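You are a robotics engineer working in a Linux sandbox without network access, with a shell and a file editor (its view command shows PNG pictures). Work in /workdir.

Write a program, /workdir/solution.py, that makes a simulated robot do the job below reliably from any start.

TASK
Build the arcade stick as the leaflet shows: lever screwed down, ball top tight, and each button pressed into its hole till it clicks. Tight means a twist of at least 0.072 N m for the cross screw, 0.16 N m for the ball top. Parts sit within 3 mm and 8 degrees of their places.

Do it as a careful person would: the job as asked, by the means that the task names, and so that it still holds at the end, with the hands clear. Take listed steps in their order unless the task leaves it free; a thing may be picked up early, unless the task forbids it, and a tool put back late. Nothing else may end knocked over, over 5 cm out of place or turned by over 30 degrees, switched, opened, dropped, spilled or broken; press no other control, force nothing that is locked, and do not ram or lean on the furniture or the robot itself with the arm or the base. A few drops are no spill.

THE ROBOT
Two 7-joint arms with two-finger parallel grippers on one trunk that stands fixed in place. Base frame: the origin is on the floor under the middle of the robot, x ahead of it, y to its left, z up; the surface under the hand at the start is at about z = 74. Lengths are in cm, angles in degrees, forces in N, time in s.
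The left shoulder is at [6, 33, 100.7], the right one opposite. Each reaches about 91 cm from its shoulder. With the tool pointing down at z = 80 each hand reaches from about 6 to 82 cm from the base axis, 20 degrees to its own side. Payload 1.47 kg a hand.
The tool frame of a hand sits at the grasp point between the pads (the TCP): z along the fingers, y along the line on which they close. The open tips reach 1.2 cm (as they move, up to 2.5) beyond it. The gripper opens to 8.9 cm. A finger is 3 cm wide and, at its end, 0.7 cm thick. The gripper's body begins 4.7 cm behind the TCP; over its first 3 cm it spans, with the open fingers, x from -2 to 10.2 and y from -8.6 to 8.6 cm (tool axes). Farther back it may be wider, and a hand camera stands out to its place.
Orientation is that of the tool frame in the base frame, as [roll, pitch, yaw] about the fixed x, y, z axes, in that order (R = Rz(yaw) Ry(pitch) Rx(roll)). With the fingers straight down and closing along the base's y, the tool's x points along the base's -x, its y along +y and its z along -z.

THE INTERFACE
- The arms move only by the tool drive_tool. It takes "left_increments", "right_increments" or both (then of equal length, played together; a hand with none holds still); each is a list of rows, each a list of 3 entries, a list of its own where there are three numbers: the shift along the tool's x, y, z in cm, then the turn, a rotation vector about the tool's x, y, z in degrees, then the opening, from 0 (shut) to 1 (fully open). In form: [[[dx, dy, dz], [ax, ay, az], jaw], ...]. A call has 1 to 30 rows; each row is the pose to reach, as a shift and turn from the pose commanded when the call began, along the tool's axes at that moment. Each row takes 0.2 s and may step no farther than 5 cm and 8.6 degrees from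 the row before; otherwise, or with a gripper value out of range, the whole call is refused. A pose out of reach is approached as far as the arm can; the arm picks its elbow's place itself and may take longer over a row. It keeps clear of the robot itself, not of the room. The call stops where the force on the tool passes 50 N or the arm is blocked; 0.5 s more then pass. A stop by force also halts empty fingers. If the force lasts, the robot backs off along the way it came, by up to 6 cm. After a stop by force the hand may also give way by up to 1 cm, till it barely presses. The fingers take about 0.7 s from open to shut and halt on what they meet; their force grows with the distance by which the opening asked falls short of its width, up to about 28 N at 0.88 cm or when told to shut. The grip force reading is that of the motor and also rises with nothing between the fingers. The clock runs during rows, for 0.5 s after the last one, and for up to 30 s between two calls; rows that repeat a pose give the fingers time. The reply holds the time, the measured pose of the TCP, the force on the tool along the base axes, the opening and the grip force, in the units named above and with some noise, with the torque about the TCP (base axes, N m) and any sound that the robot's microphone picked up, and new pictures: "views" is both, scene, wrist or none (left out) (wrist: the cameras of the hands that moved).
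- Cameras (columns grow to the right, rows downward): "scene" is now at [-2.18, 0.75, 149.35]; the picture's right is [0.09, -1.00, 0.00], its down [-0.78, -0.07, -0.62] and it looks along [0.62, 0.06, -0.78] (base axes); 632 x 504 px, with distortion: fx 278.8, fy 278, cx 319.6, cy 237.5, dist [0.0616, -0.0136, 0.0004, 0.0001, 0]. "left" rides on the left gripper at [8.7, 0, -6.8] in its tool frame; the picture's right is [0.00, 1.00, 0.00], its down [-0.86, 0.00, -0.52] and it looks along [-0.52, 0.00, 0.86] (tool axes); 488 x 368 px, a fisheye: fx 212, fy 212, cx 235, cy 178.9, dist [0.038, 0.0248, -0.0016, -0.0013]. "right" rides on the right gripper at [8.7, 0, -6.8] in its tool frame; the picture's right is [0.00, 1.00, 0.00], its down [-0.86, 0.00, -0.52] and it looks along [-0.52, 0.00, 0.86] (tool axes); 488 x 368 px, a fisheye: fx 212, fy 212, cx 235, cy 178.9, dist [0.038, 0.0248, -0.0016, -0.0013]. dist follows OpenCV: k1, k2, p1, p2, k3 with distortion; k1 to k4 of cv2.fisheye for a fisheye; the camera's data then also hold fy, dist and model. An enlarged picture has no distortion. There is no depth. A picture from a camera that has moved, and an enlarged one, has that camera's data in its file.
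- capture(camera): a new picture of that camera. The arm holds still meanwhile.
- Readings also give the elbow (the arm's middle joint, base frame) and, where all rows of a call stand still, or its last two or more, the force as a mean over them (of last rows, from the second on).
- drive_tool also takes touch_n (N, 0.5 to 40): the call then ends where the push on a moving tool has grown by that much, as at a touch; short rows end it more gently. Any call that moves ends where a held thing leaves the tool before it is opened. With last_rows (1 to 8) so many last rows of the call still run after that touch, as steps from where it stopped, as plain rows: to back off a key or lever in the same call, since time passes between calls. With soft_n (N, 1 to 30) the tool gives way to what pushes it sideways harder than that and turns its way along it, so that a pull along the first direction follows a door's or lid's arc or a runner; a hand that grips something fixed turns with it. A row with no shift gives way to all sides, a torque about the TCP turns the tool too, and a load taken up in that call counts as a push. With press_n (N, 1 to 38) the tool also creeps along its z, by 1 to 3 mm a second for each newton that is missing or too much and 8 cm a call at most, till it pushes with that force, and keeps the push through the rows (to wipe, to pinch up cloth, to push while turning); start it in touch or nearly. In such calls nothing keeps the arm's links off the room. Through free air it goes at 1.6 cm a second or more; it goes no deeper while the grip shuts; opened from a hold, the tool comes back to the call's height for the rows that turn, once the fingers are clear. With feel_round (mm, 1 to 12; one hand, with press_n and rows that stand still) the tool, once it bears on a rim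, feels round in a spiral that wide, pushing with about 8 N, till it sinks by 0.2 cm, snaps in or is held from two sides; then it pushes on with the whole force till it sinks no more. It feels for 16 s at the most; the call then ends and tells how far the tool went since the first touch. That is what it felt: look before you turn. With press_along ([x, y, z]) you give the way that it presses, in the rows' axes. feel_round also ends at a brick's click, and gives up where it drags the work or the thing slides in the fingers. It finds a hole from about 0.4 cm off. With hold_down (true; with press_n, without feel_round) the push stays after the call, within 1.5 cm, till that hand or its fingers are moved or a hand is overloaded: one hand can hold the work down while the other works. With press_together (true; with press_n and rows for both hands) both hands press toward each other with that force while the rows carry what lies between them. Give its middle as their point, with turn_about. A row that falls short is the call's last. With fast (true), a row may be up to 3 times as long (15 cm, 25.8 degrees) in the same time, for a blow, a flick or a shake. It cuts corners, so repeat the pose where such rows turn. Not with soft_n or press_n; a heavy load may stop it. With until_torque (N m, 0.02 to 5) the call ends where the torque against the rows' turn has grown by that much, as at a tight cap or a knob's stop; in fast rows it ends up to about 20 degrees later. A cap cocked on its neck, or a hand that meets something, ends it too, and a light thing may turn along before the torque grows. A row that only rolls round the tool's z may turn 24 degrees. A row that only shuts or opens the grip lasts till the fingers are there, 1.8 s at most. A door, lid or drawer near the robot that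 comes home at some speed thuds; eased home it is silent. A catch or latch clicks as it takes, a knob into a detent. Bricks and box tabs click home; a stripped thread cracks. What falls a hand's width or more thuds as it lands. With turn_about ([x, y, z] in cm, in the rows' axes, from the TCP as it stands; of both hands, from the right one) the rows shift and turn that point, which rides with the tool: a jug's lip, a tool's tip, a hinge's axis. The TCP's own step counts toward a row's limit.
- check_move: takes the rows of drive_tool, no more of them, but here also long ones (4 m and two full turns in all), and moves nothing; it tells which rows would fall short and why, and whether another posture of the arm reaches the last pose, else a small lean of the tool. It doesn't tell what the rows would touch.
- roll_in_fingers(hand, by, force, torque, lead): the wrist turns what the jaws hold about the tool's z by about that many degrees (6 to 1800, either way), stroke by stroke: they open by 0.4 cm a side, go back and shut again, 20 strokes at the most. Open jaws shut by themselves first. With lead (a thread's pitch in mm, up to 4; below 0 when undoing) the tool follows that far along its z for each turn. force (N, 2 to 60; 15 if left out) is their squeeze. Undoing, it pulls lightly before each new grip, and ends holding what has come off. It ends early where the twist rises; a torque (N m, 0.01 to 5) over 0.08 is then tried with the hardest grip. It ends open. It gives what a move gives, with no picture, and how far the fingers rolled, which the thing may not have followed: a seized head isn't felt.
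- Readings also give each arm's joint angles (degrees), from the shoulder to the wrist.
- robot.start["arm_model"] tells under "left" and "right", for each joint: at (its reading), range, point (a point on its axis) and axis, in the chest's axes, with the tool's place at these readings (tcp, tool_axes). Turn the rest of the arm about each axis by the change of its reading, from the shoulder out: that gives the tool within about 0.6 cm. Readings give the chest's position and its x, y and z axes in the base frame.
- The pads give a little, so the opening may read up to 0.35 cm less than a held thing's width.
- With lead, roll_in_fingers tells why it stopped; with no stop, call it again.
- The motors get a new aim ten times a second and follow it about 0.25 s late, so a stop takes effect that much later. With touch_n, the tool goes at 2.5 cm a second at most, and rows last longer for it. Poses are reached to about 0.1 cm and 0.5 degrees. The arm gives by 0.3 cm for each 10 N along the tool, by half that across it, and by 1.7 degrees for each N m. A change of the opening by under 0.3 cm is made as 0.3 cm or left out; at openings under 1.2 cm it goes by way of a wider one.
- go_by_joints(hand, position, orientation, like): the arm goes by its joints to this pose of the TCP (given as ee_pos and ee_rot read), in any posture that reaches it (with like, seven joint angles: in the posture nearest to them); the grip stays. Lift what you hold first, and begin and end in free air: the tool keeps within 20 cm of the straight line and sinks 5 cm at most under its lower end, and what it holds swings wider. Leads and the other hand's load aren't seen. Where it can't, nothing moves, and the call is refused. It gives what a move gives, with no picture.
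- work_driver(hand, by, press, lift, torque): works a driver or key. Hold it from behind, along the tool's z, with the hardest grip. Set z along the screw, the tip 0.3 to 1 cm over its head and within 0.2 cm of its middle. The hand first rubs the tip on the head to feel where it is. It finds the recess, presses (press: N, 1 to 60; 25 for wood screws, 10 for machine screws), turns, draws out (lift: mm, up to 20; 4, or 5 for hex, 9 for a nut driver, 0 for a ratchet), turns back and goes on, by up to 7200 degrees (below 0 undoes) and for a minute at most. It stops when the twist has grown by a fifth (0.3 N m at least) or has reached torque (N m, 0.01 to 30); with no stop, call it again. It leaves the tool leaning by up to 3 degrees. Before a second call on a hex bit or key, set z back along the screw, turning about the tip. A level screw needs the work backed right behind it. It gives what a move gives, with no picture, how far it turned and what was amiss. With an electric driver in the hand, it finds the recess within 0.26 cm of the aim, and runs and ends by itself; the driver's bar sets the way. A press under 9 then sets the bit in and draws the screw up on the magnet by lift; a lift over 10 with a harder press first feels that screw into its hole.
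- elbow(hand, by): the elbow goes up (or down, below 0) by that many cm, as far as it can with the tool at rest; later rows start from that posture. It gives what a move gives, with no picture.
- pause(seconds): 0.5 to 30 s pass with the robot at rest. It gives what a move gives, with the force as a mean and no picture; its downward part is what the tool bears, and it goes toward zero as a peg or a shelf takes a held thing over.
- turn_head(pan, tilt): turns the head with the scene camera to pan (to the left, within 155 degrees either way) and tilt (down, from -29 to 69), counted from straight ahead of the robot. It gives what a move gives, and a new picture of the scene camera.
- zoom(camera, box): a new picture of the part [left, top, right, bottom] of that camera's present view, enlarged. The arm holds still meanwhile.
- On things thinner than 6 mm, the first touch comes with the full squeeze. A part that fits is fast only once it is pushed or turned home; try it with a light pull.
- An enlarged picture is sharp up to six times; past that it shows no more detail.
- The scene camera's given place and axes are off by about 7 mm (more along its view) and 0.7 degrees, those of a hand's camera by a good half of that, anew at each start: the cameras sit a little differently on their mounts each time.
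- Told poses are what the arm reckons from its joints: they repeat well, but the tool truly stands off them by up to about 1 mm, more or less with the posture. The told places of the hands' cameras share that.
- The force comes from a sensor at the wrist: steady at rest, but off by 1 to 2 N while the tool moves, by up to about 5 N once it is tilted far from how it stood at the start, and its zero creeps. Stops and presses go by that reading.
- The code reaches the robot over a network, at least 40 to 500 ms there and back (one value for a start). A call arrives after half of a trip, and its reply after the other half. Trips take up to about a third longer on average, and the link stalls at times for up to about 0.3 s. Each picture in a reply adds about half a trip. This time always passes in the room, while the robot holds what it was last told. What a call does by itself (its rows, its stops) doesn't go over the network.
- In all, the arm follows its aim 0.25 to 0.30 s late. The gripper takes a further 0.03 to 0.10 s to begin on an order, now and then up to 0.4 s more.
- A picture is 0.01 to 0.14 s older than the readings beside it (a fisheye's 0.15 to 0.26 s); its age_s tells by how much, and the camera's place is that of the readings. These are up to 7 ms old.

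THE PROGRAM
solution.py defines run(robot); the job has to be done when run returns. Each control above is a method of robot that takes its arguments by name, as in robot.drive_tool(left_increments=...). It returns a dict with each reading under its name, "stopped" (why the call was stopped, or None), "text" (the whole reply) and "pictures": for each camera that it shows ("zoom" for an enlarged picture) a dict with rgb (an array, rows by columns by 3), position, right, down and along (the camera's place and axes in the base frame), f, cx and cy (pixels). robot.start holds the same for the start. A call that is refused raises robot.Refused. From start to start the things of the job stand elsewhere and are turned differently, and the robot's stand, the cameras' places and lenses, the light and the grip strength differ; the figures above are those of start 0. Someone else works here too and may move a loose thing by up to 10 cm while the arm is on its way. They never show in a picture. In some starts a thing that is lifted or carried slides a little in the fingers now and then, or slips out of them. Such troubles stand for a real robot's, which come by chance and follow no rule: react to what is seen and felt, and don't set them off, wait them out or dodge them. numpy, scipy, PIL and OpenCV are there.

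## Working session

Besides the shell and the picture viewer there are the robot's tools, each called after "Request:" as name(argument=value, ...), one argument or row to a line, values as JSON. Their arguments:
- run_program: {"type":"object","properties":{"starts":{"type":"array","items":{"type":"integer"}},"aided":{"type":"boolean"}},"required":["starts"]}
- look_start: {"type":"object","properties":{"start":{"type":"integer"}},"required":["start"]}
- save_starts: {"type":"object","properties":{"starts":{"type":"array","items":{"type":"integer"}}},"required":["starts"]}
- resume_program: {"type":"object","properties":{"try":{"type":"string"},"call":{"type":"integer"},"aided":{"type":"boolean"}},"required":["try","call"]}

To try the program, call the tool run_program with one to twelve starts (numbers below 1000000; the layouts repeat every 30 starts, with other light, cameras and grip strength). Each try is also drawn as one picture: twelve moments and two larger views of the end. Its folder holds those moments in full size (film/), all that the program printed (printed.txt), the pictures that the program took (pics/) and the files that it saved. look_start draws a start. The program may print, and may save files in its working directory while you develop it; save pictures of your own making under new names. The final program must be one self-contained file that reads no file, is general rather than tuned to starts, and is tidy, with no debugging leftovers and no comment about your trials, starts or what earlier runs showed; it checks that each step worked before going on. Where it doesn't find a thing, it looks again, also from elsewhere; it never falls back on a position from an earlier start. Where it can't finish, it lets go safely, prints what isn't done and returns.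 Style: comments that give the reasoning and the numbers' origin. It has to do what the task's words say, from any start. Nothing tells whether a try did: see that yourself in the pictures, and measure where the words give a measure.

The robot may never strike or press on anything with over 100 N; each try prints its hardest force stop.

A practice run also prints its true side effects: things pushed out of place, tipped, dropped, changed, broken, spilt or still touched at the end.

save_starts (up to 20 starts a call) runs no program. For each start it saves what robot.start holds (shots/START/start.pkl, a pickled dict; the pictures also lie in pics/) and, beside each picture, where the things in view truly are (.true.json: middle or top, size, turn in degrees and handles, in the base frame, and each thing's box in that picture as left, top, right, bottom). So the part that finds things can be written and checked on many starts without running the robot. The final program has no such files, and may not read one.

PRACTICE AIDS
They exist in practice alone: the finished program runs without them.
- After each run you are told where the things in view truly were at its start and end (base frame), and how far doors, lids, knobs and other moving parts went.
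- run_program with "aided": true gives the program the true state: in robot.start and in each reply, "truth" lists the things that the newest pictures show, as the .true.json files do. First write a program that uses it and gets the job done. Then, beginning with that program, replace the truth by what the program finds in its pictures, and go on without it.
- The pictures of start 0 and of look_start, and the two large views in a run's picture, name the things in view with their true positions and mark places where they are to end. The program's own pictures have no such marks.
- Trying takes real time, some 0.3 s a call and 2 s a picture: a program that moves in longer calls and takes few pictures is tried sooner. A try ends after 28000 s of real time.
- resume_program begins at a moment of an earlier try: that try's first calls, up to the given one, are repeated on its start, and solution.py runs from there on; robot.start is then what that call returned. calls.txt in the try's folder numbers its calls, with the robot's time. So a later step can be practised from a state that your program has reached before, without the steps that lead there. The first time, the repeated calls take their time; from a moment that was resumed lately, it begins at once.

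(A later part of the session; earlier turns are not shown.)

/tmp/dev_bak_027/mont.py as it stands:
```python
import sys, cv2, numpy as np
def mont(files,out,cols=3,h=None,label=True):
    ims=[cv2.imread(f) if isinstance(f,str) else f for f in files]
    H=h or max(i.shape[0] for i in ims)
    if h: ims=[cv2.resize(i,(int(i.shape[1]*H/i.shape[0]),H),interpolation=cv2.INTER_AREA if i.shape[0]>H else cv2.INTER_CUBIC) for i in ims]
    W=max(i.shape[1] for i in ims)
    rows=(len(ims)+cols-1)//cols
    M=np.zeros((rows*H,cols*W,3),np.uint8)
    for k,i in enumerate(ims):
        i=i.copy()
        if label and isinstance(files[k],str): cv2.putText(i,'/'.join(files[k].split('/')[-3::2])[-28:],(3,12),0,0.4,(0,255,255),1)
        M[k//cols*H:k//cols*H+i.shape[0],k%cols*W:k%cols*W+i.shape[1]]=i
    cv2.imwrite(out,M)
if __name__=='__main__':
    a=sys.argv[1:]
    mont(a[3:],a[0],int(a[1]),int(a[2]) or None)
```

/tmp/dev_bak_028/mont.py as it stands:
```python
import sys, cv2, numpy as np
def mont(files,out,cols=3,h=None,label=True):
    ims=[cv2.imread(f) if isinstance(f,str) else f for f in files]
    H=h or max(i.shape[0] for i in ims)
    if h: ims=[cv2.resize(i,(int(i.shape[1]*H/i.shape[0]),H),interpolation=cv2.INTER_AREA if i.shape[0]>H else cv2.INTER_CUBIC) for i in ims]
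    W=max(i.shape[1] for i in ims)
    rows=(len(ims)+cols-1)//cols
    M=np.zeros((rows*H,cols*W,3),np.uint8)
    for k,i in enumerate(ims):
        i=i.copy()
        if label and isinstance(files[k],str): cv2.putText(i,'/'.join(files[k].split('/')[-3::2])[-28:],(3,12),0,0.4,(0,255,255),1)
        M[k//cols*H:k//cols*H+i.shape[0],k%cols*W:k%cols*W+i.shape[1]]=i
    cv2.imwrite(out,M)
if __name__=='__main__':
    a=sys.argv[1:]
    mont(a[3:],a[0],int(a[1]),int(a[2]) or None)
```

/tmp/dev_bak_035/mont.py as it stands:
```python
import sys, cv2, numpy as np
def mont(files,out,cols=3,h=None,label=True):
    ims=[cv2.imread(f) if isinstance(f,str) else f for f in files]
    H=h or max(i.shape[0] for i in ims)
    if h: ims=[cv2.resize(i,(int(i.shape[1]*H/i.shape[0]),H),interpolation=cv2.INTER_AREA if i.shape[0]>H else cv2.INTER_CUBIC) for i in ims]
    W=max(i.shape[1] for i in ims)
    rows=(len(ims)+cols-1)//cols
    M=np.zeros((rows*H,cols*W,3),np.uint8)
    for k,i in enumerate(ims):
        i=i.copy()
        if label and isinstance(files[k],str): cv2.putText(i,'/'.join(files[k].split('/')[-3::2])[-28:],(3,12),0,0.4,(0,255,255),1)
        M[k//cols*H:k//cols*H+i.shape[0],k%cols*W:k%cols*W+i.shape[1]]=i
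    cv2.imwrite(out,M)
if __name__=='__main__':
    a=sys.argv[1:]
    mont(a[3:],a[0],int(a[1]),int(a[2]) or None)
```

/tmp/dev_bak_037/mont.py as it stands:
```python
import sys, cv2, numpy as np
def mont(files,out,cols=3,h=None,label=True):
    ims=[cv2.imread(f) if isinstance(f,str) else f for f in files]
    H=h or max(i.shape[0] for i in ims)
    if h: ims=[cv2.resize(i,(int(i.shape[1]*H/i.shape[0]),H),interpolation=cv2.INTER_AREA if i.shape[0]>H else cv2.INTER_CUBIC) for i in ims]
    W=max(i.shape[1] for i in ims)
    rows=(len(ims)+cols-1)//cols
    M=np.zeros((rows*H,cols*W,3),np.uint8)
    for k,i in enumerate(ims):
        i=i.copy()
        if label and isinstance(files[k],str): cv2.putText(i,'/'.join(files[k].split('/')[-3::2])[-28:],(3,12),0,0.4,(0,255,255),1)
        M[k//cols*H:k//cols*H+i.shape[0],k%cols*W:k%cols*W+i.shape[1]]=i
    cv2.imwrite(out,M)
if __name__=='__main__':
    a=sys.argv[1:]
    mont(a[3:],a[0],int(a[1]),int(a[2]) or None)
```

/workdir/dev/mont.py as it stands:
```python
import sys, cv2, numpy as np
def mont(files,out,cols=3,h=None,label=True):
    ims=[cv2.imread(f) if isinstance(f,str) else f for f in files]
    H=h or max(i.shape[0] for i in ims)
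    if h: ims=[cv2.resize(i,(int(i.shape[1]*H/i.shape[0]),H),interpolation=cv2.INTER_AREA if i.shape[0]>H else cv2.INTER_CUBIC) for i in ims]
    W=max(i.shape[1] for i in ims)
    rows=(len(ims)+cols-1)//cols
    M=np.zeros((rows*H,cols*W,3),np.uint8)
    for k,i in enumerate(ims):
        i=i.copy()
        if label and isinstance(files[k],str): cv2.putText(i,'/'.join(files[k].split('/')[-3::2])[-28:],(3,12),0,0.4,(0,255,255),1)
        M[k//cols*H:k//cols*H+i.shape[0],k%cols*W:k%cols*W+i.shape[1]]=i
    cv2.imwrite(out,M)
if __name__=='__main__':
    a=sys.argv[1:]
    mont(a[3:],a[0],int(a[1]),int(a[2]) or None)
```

```bash
cd /workdir/runs/057_start264/pics && python3 /workdir/dev/mont.py /tmp/m.png 3 420 339_zoom.png 343_zoom.png 355_zoom.png 357_zoom.png 361_zoom.png 365_zoom.png && cat 343_zoom.json && echo ok
```

```text
{"position": [74.49, 30.58, 92.23], "right": [-0.0458, -0.999, -0.0027], "down": [-0.8544, 0.0378, 0.5182], "along": [-0.5176, 0.0261, -0.8553], "f": 581.3, "cx": 245.8, "cy": 252.1, "age_s": 0.239}ok
```

```bash
cd /workdir && cat dev/p2_view.py
```

```text
# ---------------------------------------------------------------- pictures

class View:
    """An enlarged picture (these have no distortion), with its camera's true place.

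    `error` is how the camera sits on its mount: a turn and a shift along the camera's told axes.
    """

    def __init__(self, picture, error):
        self.rgb = picture['rgb'].astype(np.float32)
        self.told_eye = np.array(picture['position'], float)
        told = np.array([picture['right'], picture['down'], picture['along']], float).T
        self.told_axes = Rotation.from_matrix(told).as_matrix()
        self.f, self.centre = picture['f'], np.array([picture['cx'], picture['cy']])
        self.floor = 0.0        # what lies under this height is inside something, and can't be seen
        self.correct(error)

    def correct(self, error):
        self.axes = self.told_axes @ turn(error[:3])
        self.eye = self.told_eye + self.told_axes @ error[3:]

    def project(self, points):
        local = (points - self.eye) @ self.axes
        return self.centre + self.f * local[..., :2] / np.maximum(local[..., 2:], 1e-3)

    def rays(self, pixels):
        flat = (np.asarray(pixels, float) - self.centre) / self.f
        return unit(np.concatenate([flat, np.ones_like(flat[..., :1])], -1) @ self.axes.T)

    def on_plane(self, pixels, z):
        rays = self.rays(pixels)
        return self.eye + rays * (z - self.eye[2]) / np.minimum(rays[..., 2:], -1e-3)

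    def scale(self, point):
        """Pixels per cm at a point."""
        return self.f / ((point - self.eye) @ self.axes[:, 2])

    def shows(self, pixels, border=2):
        size = np.array(self.rgb.shape[1::-1])
        return ((pixels >= border) & (pixels <= size - 1 - border)).all(-1)

    def colours(self, pixels, image=None):
        """The picture's values at these pixels (an array of any shape), interpolated."""
        image = self.rgb if image is None else image
        grid = pixels.astype(np.float32).reshape(-1, *pixels.shape[-2:])
        values = cv2.remap(image, grid[..., 0], grid[..., 1], cv2.INTER_LINEAR, borderMode=cv2.BORDER_REPLICATE)
        return values.reshape(*pixels.shape[:-1], *image.shape[2:])


class Camera:
    """Takes enlarged pictures of places in the room."""

    def __init__(self, robot, name, hand=None):
        self.robot, self.name, self.hand = robot, name, hand
        self.error = np.zeros(6)
        self.lens = robot.start['pictures'][name]
        self.place = self.lens['position'], np.array([self.lens[k] for k in ('right', 'down', 'along')]).T
        if hand:
            self.mount = hand.to_tool(self.place[0]), hand.axes.T @ self.place[1]

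    def eyes(self, positions, axes):
        """Where a hand's camera is at these poses of the tool."""
        return positions + axes @ self.mount[0]

    def pixels(self, points):
        """Where points lie in the whole, distorted picture."""
        eye, axes = (self.hand.to_base(self.mount[0]), self.hand.axes @ self.mount[1]) if self.hand else self.place
        x, y, z = ((points - eye - axes @ self.error[3:]) @ axes @ turn(self.error[:3])).T
        k, off_axis = self.lens['dist'], np.hypot(x, y) + 1e-9
        if self.lens['model'] == 'fisheye':
            angle = np.arctan2(off_axis, z)
            radius = angle * (1 + sum(k[i] * angle ** (2 * i + 2) for i in range(4)))
        else:
            radius = off_axis / z
            radius = radius * (1 + k[0] * radius ** 2 + k[1] * radius ** 4)
        return np.c_[self.lens['cx'] + self.lens['f'] * radius * x / off_axis,
                     self.lens['cy'] + self.lens['fy'] * radius * y / off_axis]

    def look(self, point, radius):
        """A picture that takes in `radius` round a point."""
        if self.hand:
            # Hand pictures are up to 0.26 s old, so the arm has to have been still for that long.
            self.hand.read(self.robot.pause(seconds=0.5))
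        middle, *rim = self.pixels(np.vstack([point, point + radius * np.eye(3)]))
        size = np.array(self.lens['rgb'].shape[1::-1])
        half = np.clip(np.linalg.norm(rim - middle, axis=1).max(), 28, 130 if self.hand else 200)    # 28: enlarged six times
        middle = np.clip(middle, half, size - half)
        reply = self.robot.zoom(camera=self.name, box=np.r_[middle - half, middle + half].tolist())
        view = View(reply['pictures']['zoom'], self.error)
        view.tool = self.hand and (self.hand.position, self.hand.axes, self.hand.width)
        view.load = self.hand.held.spheres() if self.hand and self.hand.held else NOTHING
        return view


# ---------------------------------------------------------------- fitting outlines to pictures

def circle(centre, radius, axes=np.eye(3), count=36):
    """Points of a circle about the z of `axes`, each with its tangent: an array (count, 2, 3)."""
    angles = (np.arange(count) + 0.5) * 2 * np.pi / count
    out = np.c_[np.cos(angles), np.sin(angles)] @ axes[:, :2].T
    return np.stack([centre + radius * out, np.cross(axes[:, 2], out)], 1)


def segment(start, end, count):
    """Points of a straight edge with their tangents, keeping off the corners."""
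    share = np.linspace(0.1, 0.9, count)[:, None]
    return np.stack([start + share * (end - start), np.tile(unit(end - start), (count, 1))], 1)


def rectangle(centre, length, width, axes, count):
    corners = centre + (np.array([(1, -1), (1, 1), (-1, 1), (-1, -1), (1, -1)]) * [length / 2, width / 2]) @ axes[:, :2].T
    return np.vstack([segment(a, b, count) for a, b in zip(corners[:-1], corners[1:])])


def edge_normals(view, outline):
    """Pixels of an outline, and the normals that point out of it (seen from above, if it is level)."""
    pixels = view.project(outline[:, 0])
    along = unit(view.project(outline[:, 0] + 0.01 * outline[:, 1]) - pixels)
    return pixels, np.c_[-along[:, 1], along[:, 0]]


def find_edges(view, outline, reach, rising=0):
    """For each point of an outline, the picture's best edge within `reach` pixels across it.

    `rising` is 1 where the picture must get lighter along the normal, -1 darker, 0 if either may be.
    Returns the edges' pixels, the normals, and the edges' strengths (grey levels per pixel).
    """
    pixels, normals = edge_normals(view, outline)
    reach = int(math.ceil(reach))
    across = np.arange(-reach - 4, reach + 5)
    spots = pixels[:, None] + across[:, None] * normals[:, None]
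    along = normals[:, None, ::-1] * [1.5, -1.5]
    profile = np.mean([view.colours(spots + k * along) for k in (-1, 0, 1)], 0)
    slope = ndimage.gaussian_filter1d(profile, 1.2, axis=1, order=1, mode='nearest')
    rising = np.broadcast_to(rising, len(outline))[:, None]
    strength = np.where(rising == 0, np.sqrt((slope ** 2).mean(2)), rising * slope.mean(2))
    peak = (strength >= np.roll(strength, 1, 1)) & (strength > np.roll(strength, -1, 1)) & (np.abs(across) <= reach)
    # The root keeps a strong edge nearby from outbidding a fair one in the right place.
    merit = np.where(peak, np.sqrt(np.maximum(strength, 0)) * np.exp(-(across / (reach + 1.0)) ** 2), 0)
    best, rows = np.clip(merit.argmax(1), 1, len(across) - 2), np.arange(len(outline))
    before, at, after = (strength[rows, best + k] for k in (-1, 0, 1))
    offset = across[best] + np.clip((after - before) / (4 * at - 2 * before - 2 * after + 1e-6), -1, 1)
    found = pixels + offset[:, None] * normals
    return found, normals, np.where((merit.max(1) > 0) & view.shows(found, 4), at, 0)


EDGE_FLOOR = 1.2    # grey levels per pixel; the grain of the pictures stays under this


def fit(views, shape, guess, spread, reaches):
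    """Moves a shape's parameters till its outline lies on the edges in the views.

    shape(parameters, view) gives the outline; with details=True also which of its points can be seen
    and how the picture changes across them. `spread` is how far each parameter may lie from the
    guess, `reaches` how far (in cm) edges are sought in each round. Returns the parameters and the
    share of the visible outline that lies within a pixel and a half of an edge.
    """
    guess, spread = np.array(guess, float), np.array(spread, float)
    now = guess.copy()
    for reach in (*reaches, None):
        targets, visible = [], 0
        for view in views:
            outline, seen, rising = shape(now, view, details=True)
            seen = seen & view.shows(view.project(outline[:, 0]), 5)
            pixels = 2 if reach is None else max(2.5, reach * view.scale(outline[:, 0].mean(0)))
            found, normals, strength = find_edges(view, outline, pixels, rising)
            keep = seen & (strength > EDGE_FLOOR)
            visible += seen.sum()
            targets.append((view, keep, found[keep], normals[keep], np.minimum(1, strength[keep] / 4),
                            np.full(keep.sum(), max(0.7, pixels / 4))))

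        def misses(parameters):
            return np.concatenate([((view.project(shape(parameters, view)[keep, 0]) - found) * normals).sum(1)
                                   for view, keep, found, normals, _, _ in targets])

        if reach is None:
            return now, float((np.abs(misses(now)) < 1.5).sum() / max(visible, 1))
        trust, usual = (np.concatenate([target[k] for target in targets]) for k in (4, 5))
        miss = misses(now)
        slopes = np.array([(misses(now + step) - miss) / 1e-3 for step in np.diag(spread * 1e-3)]).T
        change = np.zeros(len(now))
        for _ in range(6):
            # Neighbouring points share their errors, so four of them count as one.
            weight = trust / usual ** 2 / (1 + ((miss + slopes @ change) / usual) ** 2) / 4
            change = -np.linalg.solve((slopes.T * weight) @ slopes + np.eye(len(now)),
                                      (slopes.T * weight) @ miss + (now - guess) / spread)
        now = now + change * spread


def meets_box(starts, rays, low, high):
    """Which rays, from their starts on, pass through an axis-aligned box."""
    ends = (np.array([low, high], float)[:, None] - starts) / np.where(np.abs(rays) < 1e-9, 1e-9, rays)
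    return np.maximum(ends.min(0).max(1), 0) < ends.max(0).min(1)


def meets_cylinder(starts, rays, bottom, top, radius):
    """Which rays, from their starts on, pass through a cylinder about z."""
    ends = (np.array([[bottom], [top]]) - starts[:, 2]) / np.where(np.abs(rays[:, 2]) < 1e-9, 1e-9, rays[:, 2])
    speed = (rays[:, :2] ** 2).sum(1) + 1e-12
    nearest = -(starts[:, :2] * rays[:, :2]).sum(1) / speed
    inside = nearest ** 2 - ((starts[:, :2] ** 2).sum(1) - radius ** 2) / speed
    half = np.sqrt(np.maximum(inside, 0))
    return (inside > 0) & (np.maximum(np.maximum(ends.min(0), nearest - half), 0) < np.minimum(ends.max(0), nearest + half))


def behind_hand(view, points):
    """Which points the camera's own fingers and gripper hide, or what they hold."""
    if not view.tool:
        return np.zeros(len(points), bool)
    position, axes, width = view.tool
    starts, rays = (points - position) @ axes, (view.eye - points) @ axes
    pad, tip = width / 2, tip_reach(width)
    hidden = meets_box(starts, rays, (-2.3, -5.3, -20), (2.3, 5.3, -4.5))
    for side in ([1, 1, 1], [1, -1, 1]):
        for low, high in (((-1.6, pad - 0.03, tip - 4.6), (1.6, pad + 0.8, tip + 0.1)),           # pad
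                          ((-0.9, pad, tip - 5.5), (0.9, pad + 1.35, tip - 0.75)),                # rib
                          ((-1.8, pad - 0.25, tip - 10), (1.8, pad + 4.5, tip - 4.4))):           # knuckles
            hidden |= meets_box(starts * side, rays * side, low, high)
    for *centre, radius in view.load:
        hidden |= np.linalg.norm(np.cross(centre - starts, unit(rays)), axis=1) < 0.85 * radius
    return hidden


class Solid:
    """A part made of cylinders about its z (bottom, top, radius) and boxes (low, high corner).

    Its outline consists of the cylinders' sides, any `lines`, sharp `rims` (height, radius) and `rounds`:
    rims (height, radius) that are rounded off by a third number, which is below 0 for a lower edge.
    """

    def __init__(self, cylinders=(), rims=(), boxes=(), lines=np.zeros((0, 2, 3)), rising=0, rounds=()):
        self.cylinders, self.boxes, self.rising, self.rounds = cylinders, boxes, rising, rounds
        self.lines = np.vstack([lines] + [circle(z * UP, r, count=int(np.clip(30 * r, 20, 40))) for z, r in rims])

    def outline(self, origin, axes, view, details=False):
        eye = (view.eye - origin) @ axes
        lines, blunt = [self.lines], [np.zeros(len(self.lines), bool)]
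        for z, radius, corner in self.rounds:
            # A round edge shows only where the line of sight grazes it.
            rim = circle((z - corner) * UP, radius - abs(corner), count=40)
            out, sight = np.cross(rim[:, 1], UP), eye - rim[:, 0]
            slope = np.arctan(-(out * sight).sum(1) / sight[:, 2])[:, None]
            rim[:, 0] += abs(corner) * (np.cos(slope) * out + np.sin(slope) * UP)
            lines.append(rim)
            blunt.append(slope[:, 0] * np.sign(corner) < -0.1)
        for bottom, top, radius in self.cylinders:
            aside = math.degrees(math.acos(min(1, radius / (math.hypot(eye[0], eye[1]) + 1e-9))))
            for side in (-aside, aside):
                foot = radius * heading(bearing(eye) + side)
                lines.append(segment(foot + bottom * UP, foot + top * UP, int(np.clip(5 * (top - bottom) / radius, 2, 12))))
                blunt.append(np.zeros(len(lines[-1]), bool))
        local = np.vstack(lines)
        outline = local @ axes.T
        outline[:, 0] += origin
        if not details:
            return outline
        starts, slack = local[:, 0], 0.015      # so that no face hides its own edges
        hidden = np.concatenate(blunt) | behind_hand(view, outline[:, 0]) | (outline[:, 0, 2] < view.floor)
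        for bottom, top, radius in self.cylinders:
            hidden |= meets_cylinder(starts, eye - starts, bottom + slack, top - slack, radius - slack)
        for low, high in self.boxes:
            hidden |= meets_box(starts, eye - starts, np.add(low, slack), np.subtract(high, slack))
        return outline, ~hidden, self.rising


EDGE_WAYS = 12


def edge_maps(rgb, blur):
    """For each of twelve directions, how clearly the picture has an edge across it (0 to 1)."""
    # Logarithms make an edge count as much in the shade as in the light.
    smooth = cv2.GaussianBlur(np.log(rgb + 25), (0, 0), blur)
    dx, dy = (cv2.Sobel(smooth, cv2.CV_32F, *order, ksize=3) * (blur + 1) / 8 for order in ((1, 0), (0, 1)))
    xx, xy, yy = (dx * dx).mean(2), (dx * dy).mean(2), (dy * dy).mean(2)
    slopes = [np.sqrt(np.maximum(c * c * xx + 2 * c * s * xy + s * s * yy, 0))
              for c, s, _ in (heading(180 * k / EDGE_WAYS).tolist() for k in range(EDGE_WAYS))]
    # The slope along the edge counts against it, so that mere clutter scores low.
    return np.array([np.maximum(slope - 1.5 * along, 0) / (slope + 0.03)
                     for slope, along in zip(slopes, np.roll(slopes, EDGE_WAYS // 2, 0))])


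def trials(view, solid, poses, span, grain, directions=LEVEL):
    """Tries a solid in each pose (origin, axes), shifted by up to `span` along two directions.

    Yields (score, origin, axes) for each pose's best shift. `grain` is the shifts' step in cm.
    """
    scale = view.scale(poses[0][0])
    maps = np.pad(edge_maps(view.rgb, max(1.0, 0.8 * grain * scale)), ((0, 0), (1, 1), (1, 1)))
    steps = np.arange(-round(span / grain), round(span / grain) + 1) * grain
    shifts = np.stack(np.meshgrid(steps, steps), -1).reshape(-1, 2)
    for origin, axes in poses:
        outline, seen, _ = solid.outline(origin, axes, view, details=True)
        if seen.sum() < 12:
            yield 0.0, origin, axes
            continue
        pixels, normals = edge_normals(view, outline[seen])
        way = np.round(np.arctan2(normals[:, 1], normals[:, 0]) * EDGE_WAYS / np.pi).astype(int) % EDGE_WAYS
        moves = np.array([(view.project(outline[seen, 0] + 0.1 * d) - pixels) / 0.1 for d in directions])
        spots = (pixels + np.tensordot(shifts, moves, 1) + 1.5).astype(np.int32)
        scores = maps[way, spots[..., 1].clip(0, maps.shape[1] - 1), spots[..., 0].clip(0, maps.shape[2] - 1)].mean(1)
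        yield float(scores.max()), origin + shifts[scores.argmax()] @ directions, axes


def search(*arguments):
    """The best of the trials."""
    return max(trials(*arguments), key=lambda item: item[0])


def settle(views, solid, origin, axes, shifts, turns, reaches, pivot=np.zeros(3)):
    """Fits a solid's pose. It may move by about each of `shifts`, and turn round its point `pivot` by each of `turns`.

    Returns the origin, the axes and the share of the outline that was found.
    """
    shifts, turns = np.reshape(shifts, (-1, 3)), np.reshape(turns, (-1, 3))

    def pose(amounts):
        turned = turn(amounts[len(shifts):] @ turns) @ axes
        return origin + amounts[:len(shifts)] @ shifts + (axes - turned) @ pivot, turned

    count = len(shifts) + len(turns)
    amounts, share = fit(views, lambda amounts, view, details=False: solid.outline(*pose(amounts), view, details),
                         np.zeros(count), np.ones(count), reaches)
    return (*pose(amounts), share)
```

```bash
cd /workdir && cat dev/p3_parts.py dev/p4_find.py
```

```text
# ---------------------------------------------------------------- the parts
# All sizes were measured by fitting these outlines to close pictures from several sides.

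# The case's frame lies in the middle of its top, with x from the lever's end to the buttons' end.
CASE_TOP = TABLE + 5.2
CASE_LENGTH, CASE_WIDTH = 29.0, 18.0
SQUARE_HOLE, SQUARE_SIDE = np.array([-8.0, 0, 0]), 3.48
SCREW_HOLES = [SQUARE_HOLE + [0, 3.4, 0], SQUARE_HOLE - [0, 3.4, 0]]
# The buttons in the leaflet's order (steps 6 to 8), each with its hole's place and radius.
BUTTON_HOLES = {name: (np.array([x, y, 0.0]), radius) for name, x, y, radius in (
    ('white', 3.2, 6.4, 1.2), ('grey', 7.7, 6.4, 1.2),
    ('red', 2.0, 0.4, 1.5), ('yellow', 6.0, 1.6, 1.5), ('green', 10.2, 1.6, 1.5),
    ('blue', 1.4, -4.0, 1.5), ('orange', 5.6, -2.8, 1.5), ('pink', 9.8, -2.8, 1.5))}


def case_solid(filled=()):
    """The case's top: the cream disc, and the dark holes that aren't `filled` yet."""
    disc = circle(np.array([-7.7, -0.05, 0]), 5.6, count=48)
    holes = [circle(place, radius, count=20) for name, (place, radius) in BUTTON_HOLES.items() if name not in filled]
    if 'lever' not in filled:
        holes += [rectangle(SQUARE_HOLE, SQUARE_SIDE, SQUARE_SIDE, np.eye(3), 8)]
        holes += [circle(place, 0.25, count=10) for place in SCREW_HOLES]
    lines = np.vstack([disc] + holes)
    return Solid(lines=lines, rising=np.where(np.arange(len(lines)) < len(disc), -1, 1))


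# The lever's frame lies under its foot, with y along the plate.
PLATE_TOP, PLATE_WIDTH, PLATE_LENGTH = 3.25, 4.4, 8.8
LEVER_HEIGHT = 7.4
PLATE_OUTLINE = np.vstack([rectangle(PLATE_TOP * UP, PLATE_WIDTH, PLATE_LENGTH, np.eye(3), 14)]
                          + [circle(np.array([0, y, PLATE_TOP]), 0.3, count=12) for y in (-3.4, 3.4)])
LEVER = Solid([(PLATE_TOP, 3.45, 0.9), (3.45, 6.35, 0.45), (6.35, LEVER_HEIGHT, 0.3)], [(3.45, 0.9), (6.35, 0.45)],
              [((-2.2, -4.4, 3.0), (2.2, 4.4, PLATE_TOP))], PLATE_OUTLINE)
PLATE_HOLE = Solid(lines=circle(np.zeros(3), 0.3, count=24), rising=1)

# A screw's frame lies under its head, with z from the tip to the head. Lying, it rests on the head's
# rim and on its tip, 80 degrees from upright.
SCREW_LENGTH, HEAD_RADIUS = 1.4, 0.448
SCREW = Solid([(-1.27, 0, 0.236), (0, 0.28, HEAD_RADIUS), (0.28, 0.423, 0.368)],
              [(-1.295, 0.233), (0, HEAD_RADIUS), (0.28, HEAD_RADIUS), (0.423, 0.368), (0.423, 0.287)])


def tipped(yaw, tilt):
    """Axes of a part whose z leans by `tilt` toward the heading `yaw`."""
    return turn(yaw * UP) @ turn([0, tilt, 0])


# What the camera sees of the fully open fingers, in the tool frame: ends, outer and inner edges.
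FINGER_OUTLINE = np.vstack([
    segment(*(np.array(edge) * [1, side, 1])[::-side], 5) for side in (1, -1) for edge in (
        ((1.5, 4.75, 1.0), (1.5, 5.2, 1.0)), ((1.5, 5.24, 0.9), (1.5, 5.24, -0.3)), ((-1.5, 4.48, -1.0), (-1.5, 4.48, 0.7)))])


def calibrate(hand, origin, axes, views):
    """Finds how a hand's camera sits on its mount, from `views` and pictures of the case with the hand turned.

    The case stays put and the fingers ride along, so whatever makes them seem out of place is the
    mount's error. Returns the case's pose as this arm reckons it.
    """
    camera, shoulder, solid, close = hand.camera, hand.arm.shoulder, case_solid(), []
    outward, distance = bearing(origin - shoulder), level_gap(origin, shoulder)
    for facing, height, lean in ((-140, 16, 0), (-70, 16, 0), (0, 16, 0), (0, 11, 25), (70, 16, 0), (140, 16, 0)):
        # Beyond 60 cm the hand stays nearer and tips outward, so that it can turn and still see the case.
        back = max(distance - 60, 0)
        position = origin + height * UP - back * heading(outward) - 0.2 * lean * heading(outward)
        tool = turn(-1.8 * back * heading(outward + 90)) @ tool_axes(outward + facing, lean)
        if hand.travel(position, tool):
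            close.append(camera.look(origin, 14))
    if len(close) < 3:
        raise Failed(f'the {hand.name} hand cannot look at the case from enough sides')
    found = [search(view, solid, [(origin, turn(a * UP) @ axes) for a in range(-6, 7, 2)], 3, 0.15) for view in close]
    origin = np.median([place for _, place, _ in found], 0)
    yaw = bearing(np.mean([turned[:, 0] for _, _, turned in found], 0))
    views = close + views

    def shape(values, view, details=False):
        view.correct(values[:6])
        place = at_height(values[6:8], CASE_TOP) + values[9:].reshape(-1, 3)[views.index(view)]
        outline, seen, rising = solid.outline(place, turn(values[8] * UP), view, True)
        fingers = FINGER_OUTLINE @ view.tool[1].T + [view.tool[0], np.zeros(3)]
        outline, always = np.vstack([outline, fingers]), np.ones(len(fingers), bool)
        return (outline, np.r_[seen, always], np.r_[rising, always]) if details else outline

    # The mount is off by about 0.4 degrees and 0.4 cm, and each posture by 0.4 mm, by the robot's description.
    values, share = fit(views, shape, np.r_[np.zeros(6), origin[:2], yaw, np.zeros(3 * len(views))],
                        [0.5] * 3 + [0.4] * 3 + [1, 1, 2] + [0.04] * 3 * len(views), (1.0, 0.7, 0.4, 0.3, 0.2, 0.1))
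    if share < 0.5:
        raise Failed(f'the {hand.name} camera could not be matched to the case')
    camera.error = values[:6]
    for view in views:
        view.correct(camera.error)
    return at_height(values[6:8], CASE_TOP), turn(values[8] * UP)


def mirrored(count, *edges):
    """Straight edges, each with its mirror images in x and y."""
    return np.vstack([segment(*np.array(edge) * [x, y, 1], count) for x in (-1, 1) for y in (-1, 1) for edge in edges])


# The driver's frame lies at its tip, which stands 0.6 above the table in the block. The green end of its bar
# points along y; pushed in, it sets the driver to drive in.
DRIVER_TIP, DRIVER_LENGTH, DRIVER_SIDE = TABLE + 0.6, 22.1, 4.2
DRIVER_CROSS = np.vstack([segment(*(np.array([(x, -0.12 * side, DRIVER_LENGTH) for x in (0.12, 0.6)]) @ turn(a * UP))[::side], 4)
                          for a in (0, 90, 180, 270) for side in (-1, 1)])       # painted white on its top
DRIVER_TOP = rectangle(21.65 * UP, 4.12, 4.12, np.eye(3), 10)
DRIVER_SIDES = mirrored(10, ((2.08, 1.6, 12), (2.08, 1.6, 17)))
DRIVER_CHIN = mirrored(8, ((0.7, 1.91, 11.4), (1.4, 1.91, 11.4)))       # the lower edge of its body
DRIVER_RED_END = np.array([(0, -y, z) for y in (2.6, 2.9, 3.2) for z in (9.9, 10.5)])
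DRIVER_BIT = mirrored(4, ((0.02, 0, 0), (0.3, 0, 0.85)), ((0.3, 0, 0.85), (0.3, 0, 2.4)), ((0.34, 0, 2.8), (0.34, 0, 4.2)))


def driver_solid(*outlines):
    return Solid(boxes=[((-2.0, -1.55, 11.4), (2.0, 1.55, 21.6))], lines=np.vstack(outlines),
                 rising=np.concatenate([np.full(len(lines), -(lines is DRIVER_CROSS)) for lines in outlines]))


# The washer's frame lies in the middle of its upper face; on its peg that is 3 above the table.
WASHER_RADIUS, WASHER_TOP = 1.9, TABLE + 3.0
WASHER = Solid(rounds=[(0, WASHER_RADIUS, 0.01), (-0.2, WASHER_RADIUS, -0.01)], rising=1)


# The ball's frame lies in its middle; its hole is in a flat, 1.6 down its z.
BALL_RADIUS, BALL_FLAT = 1.75, 1.6


class Ball:
    """The ball top's outline: that of a sphere about its frame's origin."""

    @staticmethod
    def outline(origin, axes, view, details=False):
        distance = np.linalg.norm(view.eye - origin)
        toward = (view.eye - origin) / distance
        across = unit(np.cross(view.axes[:, 1], toward))
        outline = circle(origin + toward * BALL_RADIUS ** 2 / distance,
                         BALL_RADIUS * math.sqrt(1 - (BALL_RADIUS / distance) ** 2),
                         np.array([across, np.cross(toward, across), toward]).T, 48)
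        return (outline, ~behind_hand(view, outline[:, 0]), 0) if details else outline


# A button's frame lies under its foot. Both sizes have the same profile, counted from their hole's radius.
FLANGE_BOTTOM, FLANGE_BEYOND, BUTTON_HEIGHT = 2.415, 0.176, 3.155


def button_solid(hole):
    body, flange, cap = hole - 0.015, hole + FLANGE_BEYOND, hole - 0.25
    return Solid([(0.41, FLANGE_BOTTOM, body), (FLANGE_BOTTOM, 2.66, flange), (2.66, 2.99, cap)],
                 [(FLANGE_BOTTOM, flange), (2.79, hole - 0.2)],
                 rounds=[(0, body, -0.41), (2.785, flange, 0.13), (BUTTON_HEIGHT, cap, 0.17)])


# ---------------------------------------------------------------- finding things on the table

class Kind:
    """How one kind of thing looks from above, and what room it takes.

    As it is first found, its frame lies at height `z`. `flat` is its clearest outline, which lies
    in one level plane; `probe` are points in that plane that have its `colour`. It looks the same
    again when turned by `period` degrees (0 for a round thing). Upright it fills `prisms` (x, y, top,
    length, width, radius); carried or tipped over it lies within `spheres` (x, y, z, radius). A loose
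    part can lie in each of `rests`, given as {tilt: height of its frame}; the first is how it is needed.
    """

    def __init__(self, solid, z, flat, probe, colour, period, prisms, spheres=NOTHING, rests=()):
        self.solid, self.z, self.flat, self.probe = solid, z, flat, probe[:, 0]
        self.colour, self.period, self.prisms, self.spheres = np.array(colour), period, prisms, np.array(spheres)
        self.size, self.rests = np.linalg.norm(flat[:, 0, :2], axis=1).max(), dict(rests)
        self.middle = flat[0, 0, 2] * UP
        self.centre = self.spheres[:, :3].mean(0) if len(spheres) else self.middle

    def nearest_rest(self, axes):
        return min(self.rests, key=lambda tilt: abs(tilt - tilt_of(axes)), default=0)

    def resting(self, floor, yaw, tilt):
        """Its pose when it lies on the point `floor`."""
        axes = tipped(yaw, tilt)
        return floor + self.rests[tilt] * UP - axes @ self.centre * [1, 1, 0], axes

    def blocks(self, origin, axes):
        if axes[2, 2] < 0.9:
            centres = origin + self.spheres[:, :3] @ axes.T
            return [Block(centre, centre[2] + radius, radius=radius) for centre, radius in zip(centres, self.spheres[:, 3])]
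        return [Block(origin + axes @ [x, y, 0], origin[2] + top, length, width, bearing(axes[:, 0]), radius)
                for x, y, top, length, width, radius in self.prisms]


def ring(z, radius, count=24):
    return circle(z * UP, radius, count=count)


def button_kind(name, colour):
    hole = BUTTON_HOLES[name][1]
    flat = np.vstack([ring(3.0, hole + 0.145), ring(3.0, hole - 0.25)])
    return Kind(button_solid(hole), TABLE, flat, ring(3.0, 0.6, 8), colour, 0,
                [(0, 0, BUTTON_HEIGHT, 0, 0, hole + FLANGE_BEYOND)], [(0, 0, z, hole + 0.2) for z in (1.0, 2.2)],
                {0: 0, 85: hole - 0.05, 180: BUTTON_HEIGHT})


def wooden_kind(length, width, top, colour, extras):
    flat = rectangle(top * UP, length, width, np.eye(3), 16)
    probe = rectangle(top * UP, length - 1.5, width - 1.2, np.eye(3), 4)
    return Kind(Solid(lines=flat), TABLE, flat, probe, colour, 180, [(0, 0, top, length, width, 0)] + extras)


# Colours are logarithms of ratios to the table's: brightness, red over green, blue over green.
BUTTON_COLOURS = dict(white=(0.45, 0.02, -0.02), grey=(-0.1, 0, 0), red=(-0.45, 1.05, 0.02),
                      yellow=(0, 0.16, -1.1), green=(-0.3, -0.6, -0.5), blue=(-0.25, -0.4, 0.5),
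                      orange=(-0.15, 0.55, -0.72), pink=(0.24, 0.42, 0.17))
BLOCK_HEIGHT, RACK_HEIGHT, RACK_PEGS = 7.0, 1.6, (-6, -1.4)
SCREWS = ('first screw', 'second screw')
KINDS = {
    'case': Kind(case_solid(), CASE_TOP, case_solid().lines[::2], circle(SQUARE_HOLE, 4.5, count=8), (0.38, 0.04, -0.2),
                 360, [(0, 0, 0, CASE_LENGTH, CASE_WIDTH, 0)]),
    'driver': Kind(driver_solid(DRIVER_TOP, DRIVER_CROSS, DRIVER_SIDES, DRIVER_CHIN), DRIVER_TIP,
                   np.vstack([DRIVER_TOP, DRIVER_CROSS]), ring(21.8, 1.3, 8), (-0.42, -0.63, -0.43), 90,
                   [(0, 0, DRIVER_LENGTH, DRIVER_SIDE, DRIVER_SIDE, 0), (0, 0, 11, 1.2, 6.8, 0)],
                   [(0, 0, z, 0.6) for z in (0.5, 2, 3.5, 5, 6.5)] + [(0, 0, 8.5, 1.6), (0, 0, 11.5, 3.5), (0, 0, 15, 3)]),
    'block': wooden_kind(10.5, 7, BLOCK_HEIGHT, (-0.16, 0.18, -0.35), []),
    'rack': wooden_kind(16, 5, RACK_HEIGHT, (-0.05, 0.15, -0.22), [(x, 0, 3.3, 0, 0, 0.5) for x in RACK_PEGS]),
    'washer': Kind(WASHER, WASHER_TOP, ring(0, WASHER_RADIUS), ring(0, 1.2, 8), (-0.75, 0, 0), 0,
                   [(0, 0, 0, 0, 0, WASHER_RADIUS)], [(*point, 0.6) for point in ring(-0.1, 1.35, 8)[:, 0]], {0: 0.2}),
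    'lever': Kind(LEVER, TABLE, np.vstack([PLATE_OUTLINE, ring(PLATE_TOP, 0.9, 16)]), ring(PLATE_TOP, 0.7, 8),
                  (-0.65, 0, 0), 180, [(0, 0, PLATE_TOP, PLATE_WIDTH, PLATE_LENGTH, 0), (0, 0, LEVER_HEIGHT, 0, 0, 0.5)],
                  [(0, 0, 1.7, 2.5), (0, 0, 6.4, 1.1)] + [(x, y, 3.1, 1.4) for x in (-1.2, 1.2) for y in (-3.4, 3.4)],
                  {0: 0}),
    **{name: button_kind(name, colour) for name, colour in BUTTON_COLOURS.items()},
    'ball': Kind(Ball, TABLE + 1.66, ring(0, BALL_RADIUS + 0.05), ring(0, 1.1, 8), (-0.62, 1.2, 0.04), 0,
                 [(0, 0, BALL_RADIUS, 0, 0, BALL_RADIUS)], [(0, 0, 0, BALL_RADIUS)], dict.fromkeys(range(0, 181, 5), 1.66)),
    **{name: Kind(SCREW, TABLE + 0.45, ring(-0.48, 1.0), ring(0, 0.1), (0, 0, 0), 360,
                  [(0, 0, 0.45, 0, 0, HEAD_RADIUS)], [(0, 0, 0.1, 0.55), (0, 0, -0.9, 0.55)], {80: 0.45, 180: 0.42})
       for name in SCREWS}}


def tints(view):
    """Each pixel's colour against the table's, which fills most of any wide view."""
    logs = np.log(view.rgb + 10)
    red, green, blue = np.moveaxis(logs - np.median(logs[::8, ::8], (0, 1)), 2, 0)
    return np.dstack([(red + green + blue) / 3, red - green, blue - green]).astype(np.float32)


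def likeness(tint, colour):
    """How well tints match a colour, from 0 to 1. Gloss takes up to two fifths off a colour's strength."""
    spread = np.r_[0.18, 0.1, 0.1] + 0.25 * np.abs([min(colour[0], 0), colour[1], colour[2]])
    return np.exp(-0.5 * (((tint - colour) / spread) ** 2).sum(-1)).astype(np.float32)


def uncovered(view, blocks, margin):
    """A picture that is 1 where none of these blocks, grown by `margin`, is in the way, else 0."""
    free = np.ones(view.rgb.shape[:2], np.float32)
    for block in blocks:
        out = circle(np.zeros(3), 1.0, count=16)[:, 0, :2]
        rim = block.centre[:2] + (np.sign(out) * block.half + out * (block.radius + margin)) @ block.axes.T
        corners = np.vstack([np.c_[rim, np.full(len(rim), TABLE)], np.c_[rim + block.lean, np.full(len(rim), block.top + margin)]])
        if ((corners - view.eye) @ view.axes[:, 2]).min() > 1:
            cv2.fillConvexPoly(free, cv2.convexHull(view.project(corners).astype(np.int32)), 0)
    return free


# The part of the table that the arms can work on.
WORK_LOW, WORK_HIGH = np.array([24.0, -68.0]), np.array([98.0, 68.0])


def level_grid(view, z, grain, low, high):
    """Points of a level plane, between `low` and `high`, as far as the view may show them."""
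    rows, columns = view.rgb.shape[:2]
    corners = view.on_plane([(0, 0), (columns, 0), (0, rows), (columns, rows)], z)[:, :2]
    low, high = np.maximum(low, corners.min(0)), np.minimum(high, corners.max(0))
    x, y = np.meshgrid(*(np.arange(a, b, grain) for a, b in zip(low, high)), indexing='ij')
    return np.dstack([x, y, np.full_like(x, z)])


def sweep(view, kind, others, low, high):
    """Slides and turns a kind's flat outline over a view. Returns the three best poses, as (origin, axes)."""
    grain = 0.15 if kind.size < 3 else 0.3
    points = level_grid(view, kind.z + kind.flat[0, 0, 2], grain, low - kind.size, high + kind.size)
    if min(points.shape[:2]) < 8:
        return []
    pixels = view.project(points)
    free = view.colours(pixels, uncovered(view, others, 0)) * view.shows(pixels)
    border = math.ceil(kind.size / grain) + 1
    edges = np.pad(edge_maps(view.colours(pixels), 1.0) * free, ((0, 0), (border, border), (border, border)))
    alike = np.pad(likeness(view.colours(pixels, tints(view)), kind.colour) * free, border)
    rows, columns = free.shape

    def mean_at(images, offsets):
        starts = np.round(offsets[:, :2] / grain).astype(int) + border
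        return sum(image[r:r + rows, c:c + columns] for image, (r, c) in zip(images, starts)) / len(starts)

    yaws = np.arange(0, max(kind.period, 1), 2 * math.degrees(grain / kind.size))
    best, best_yaw = np.zeros(free.shape), np.zeros(free.shape)
    for yaw in yaws:
        axes = turn(yaw * UP)
        flat = kind.flat @ axes.T
        ways = np.round(np.arctan2(-flat[:, 1, 1], flat[:, 1, 0]) * EDGE_WAYS / np.pi).astype(int) % EDGE_WAYS
        score = mean_at([edges[way] for way in ways], flat[:, 0]) * np.sqrt(mean_at([alike] * len(kind.probe), kind.probe @ axes.T))
        best_yaw[score > best] = yaw
        best = np.maximum(best, score)
    best *= ((points[..., :2] >= low) & (points[..., :2] <= high)).all(-1)
    poses = []
    while len(poses) < 3 and best.max() > 0.08:
        peak = np.unravel_index(best.argmax(), best.shape)
        poses.append((at_height(points[peak], kind.z), turn(best_yaw[peak] * UP)))
        best[np.linalg.norm(points - points[peak], axis=2) < 2.5] = 0
    return poses


def sightings(views, kind, others, low=WORK_LOW, high=WORK_HIGH):
    """Where the views may show a thing of this kind: (score, origin, axes), best first."""
    found = []
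    for view in views:
        tint = tints(view)
        for origin, axes in sweep(view, kind, others, low, high):
            turns = (-4, -2, -1, 0, 1, 2, 4) if kind.period else (0,)
            score, origin, axes = search(view, kind.solid, [(origin, turn(a * UP) @ axes) for a in turns], 0.6, 0.1)
            origin, axes, share = settle([view], kind.solid, origin, axes, 0.2 * LEVEL, [UP] if kind.period else [], (0.15,))
            colours = view.colours(view.project(origin + kind.probe @ axes.T)[None], tint)
            found.append((score * share * math.sqrt(likeness(colours, kind.colour).mean()), origin, axes))
    return sorted(found, key=lambda item: -item[0])


# The leaflet is an A3 sheet that leans back by 27 degrees. Its frame lies in the middle of its lower edge.
LEAFLET_AXES = turn([63, 0, 0])
LEAFLET = Solid(lines=rectangle(14.85 * LEAFLET_AXES[:, 1], 42, 29.7, LEAFLET_AXES, 24), rising=-1)


class LeafletBlock(Block):
    """The room that the leaflet takes: its front leans back, and its stand reaches 20 behind the lower edge."""

    def __init__(self, origin, axes, margin):
        self.slope = LEAFLET_AXES[1:, 1]
        super().__init__(origin + 10 * axes[:, 1], TABLE + 29.7 * self.slope[1], 42, 20, bearing(axes[:, 0]), margin)
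        self.lean = 29.7 * self.slope[0] * axes[:2, 1]

    def distance(self, points):
        along, behind = np.moveaxis((points[..., :2] - self.centre[:2]) @ self.axes, -1, 0)
        ahead = (points[..., 2] - TABLE) * self.slope[0] - (behind + self.half[1]) * self.slope[1]
        return np.maximum(super().distance(points),
                          np.hypot(np.maximum(ahead, 0), np.maximum(np.abs(along) - self.half[0], 0)) - self.radius)


def find_leaflet(overview, views):
    """The leaflet's pose: roughly from the head camera, which sees all of it, then from the hands' views."""
    poses = [(np.array([x, y, TABLE]), turn(yaw * UP))
             for x in range(72, 100, 8) for y in range(-40, 41, 8) for yaw in range(-120, -59, 3)]
    _, origin, axes = search(overview, LEAFLET, poses, 4, 0.4)
    origin, axes, _ = settle([overview], LEAFLET, origin, axes, LEVEL, [2 * UP], (0.8, 0.4))
    poses = [(origin, turn(a * UP) @ axes) for a in (-1, 0, 1)]
    _, place, turned = max((search(view, LEAFLET, poses, 3, 0.15) for view in views), key=lambda item: item[0])
    # The hands see its lower edge only, which tells how far off it stands but not how far to the side.
    return settle(views, LEAFLET, origin + (place - origin) @ axes[:, 1] * axes[:, 1], turned,
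                  2 * LEVEL, [2 * UP], (2.5, 1.0, 0.5))[:2]


def specks(views, kind, blocks, floor, near):
    """Places where a thing of this kind, however it lies, may stand out from a bare level surface.

    The clearest come first, and among them those close to any of the places `near`.
    """
    found, size = [], 1.0 if kind.solid is SCREW else 2.5
    for view in views:
        points = level_grid(view, floor + 0.35 * size, 0.1 * size, WORK_LOW, WORK_HIGH)
        if min(points.shape[:2]) < 30:
            continue
        pixels = view.project(points)
        tint = view.colours(pixels, tints(view))
        free = view.colours(pixels, uncovered(view, blocks, 0.45)) * view.shows(pixels, 6)
        # A median over three times the size keeps shadows and edges, and wipes the thing out.
        plain = (cv2.medianBlur(np.clip(128 + 100 * tint, 0, 255).astype(np.uint8), 31).astype(np.float32) - 128) / 100
        odd = np.abs(tint - plain)[..., 0] if kind.solid is SCREW else np.linalg.norm(tint - plain, axis=2)
        alike = 1 if kind.solid is SCREW else likeness(tint, kind.colour)      # a screw only mirrors other things
        strength = cv2.GaussianBlur(odd * alike * free, (0, 0), 3.5)
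        bare = (odd * alike < 0.1) & ((np.abs(tint) < [0.5, 0.08, 0.08]).all(2) | (floor > TABLE))
        round_about = np.round(circle(np.zeros(3), 16, count=16)[:, 0, :2]).astype(int)
        for peak in np.argwhere((strength == ndimage.maximum_filter(strength, 15)) & (strength > 0.03)):
            rows, columns = np.clip(peak + round_about, 0, np.array(free.shape) - 1).T
            line = strength[rows, columns].reshape(2, -1).min(0).max()     # an edge goes on to both sides
            merit, place = (strength[tuple(peak)] - line) * bare[rows, columns].mean() ** (2 / size), points[tuple(peak)]
            if merit > 0.06 / size and not behind_hand(view, place + ring(0, size, 8)[:, 0]).any():
                found.append((merit / (10 + min((level_gap(place, other) for other in near), default=0)), place))
    return [place for _, place in sorted(found, key=lambda item: -item[0])]


def screw_matches(view, poses):
    """For each pose of a screw, how well its silhouette matches a close view, and its origin where that is best.

    A screw mirrors the table, so its edges are faint; but it is full of fine detail, and the table has none.
    """
    place = poses[0][0]
    scale, light = view.scale(place), np.log(view.rgb.mean(2) + 25)
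    fine, coarse = (cv2.GaussianBlur(light, (0, 0), size * scale) for size in (0.02, 0.06))
    detail = cv2.GaussianBlur(np.abs(fine - coarse), (0, 0), 0.05 * scale)
    shrink = 25 / scale         # 25 pixels to the cm are enough
    busy = cv2.resize(detail / (detail + 0.012), None, fx=shrink, fy=shrink, interpolation=cv2.INTER_AREA)
    rims = [np.vstack([ring(z, radius + 0.08, 16)[:, 0] for z in (bottom - 0.08, top + 0.08)])
            for bottom, top, radius in SCREW.cylinders]
    for origin, axes in poses:
        middle = origin + axes @ KINDS[SCREWS[0]].centre
        pattern = np.zeros((71, 71), np.float32)
        for rim in rims:
            pixels = 35 + shrink * (view.project(origin + rim @ axes.T) - view.project(middle))
            cv2.fillConvexPoly(pattern, cv2.convexHull(np.round(pixels).astype(np.int32)), 1)
        scores = cv2.matchTemplate(cv2.copyMakeBorder(busy, *[15] * 4, cv2.BORDER_REPLICATE),
                                   cv2.GaussianBlur(pattern, (0, 0), 1), cv2.TM_CCOEFF_NORMED)
        _, score, _, corner = cv2.minMaxLoc(scores)
        yield score, origin + view.on_plane((np.add(corner, 35 - 15) + 0.5) / shrink - 0.5, middle[2]) - middle, axes


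def driver_by_cross(view, origin, axes, across):
    """The origin of a held driver that may have slid: where the arms of its cross are lighter than the gaps."""
    star = np.array([(0.55 if angle % 90 else 0.4) * heading(angle) + DRIVER_LENGTH * UP for angle in range(0, 360, 45)])
    places = origin + np.array([aside * across + up * UP for aside in (-0.08, 0, 0.08) for up in np.arange(-2.5, 1.5, 0.03)])
    red = view.colours(view.project(places[:, None] + star @ axes.T))[..., 0]
    return places[(red[:, ::2].min(1) - red[:, 1::2].max(1)).argmax()]


def ball_axes(looks):
    """How the ball lies, from views of it with its middle in each. If no hole shows, that must be underneath."""
    axes = np.array([tipped(yaw, tilt) for tilt in range(30, 180, 3)
                     for yaw in np.arange(0, 360, 3 / math.sin(math.radians(tilt)))])
    inside, around = (np.einsum('nab,kb->nka', axes, ring(-BALL_FLAT, radius, 8)[:, 0]) for radius in (0.17, 0.55))
    darkness, weights = [], []
    for view, middle in looks:
        dark, light = (np.log(view.colours(view.project(middle + points))[..., 0] + 10) for points in (inside, around))
        darkness.append(np.percentile(light, 25, axis=1) - dark.mean(1))
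        # A view counts by how squarely it would face the hole.
        weights.append(np.clip((unit(middle + inside[:, 0] - view.eye) * axes[:, :, 2]).sum(1) - 0.2, 0, 0.5))
    score = (np.array(darkness) * weights).sum(0) / (np.sum(weights, 0) + 0.05)
    return axes[score.argmax()] if score.max() > 0.22 else np.eye(3)      # the hole gives 0.4 or more, gloss under 0.1
```

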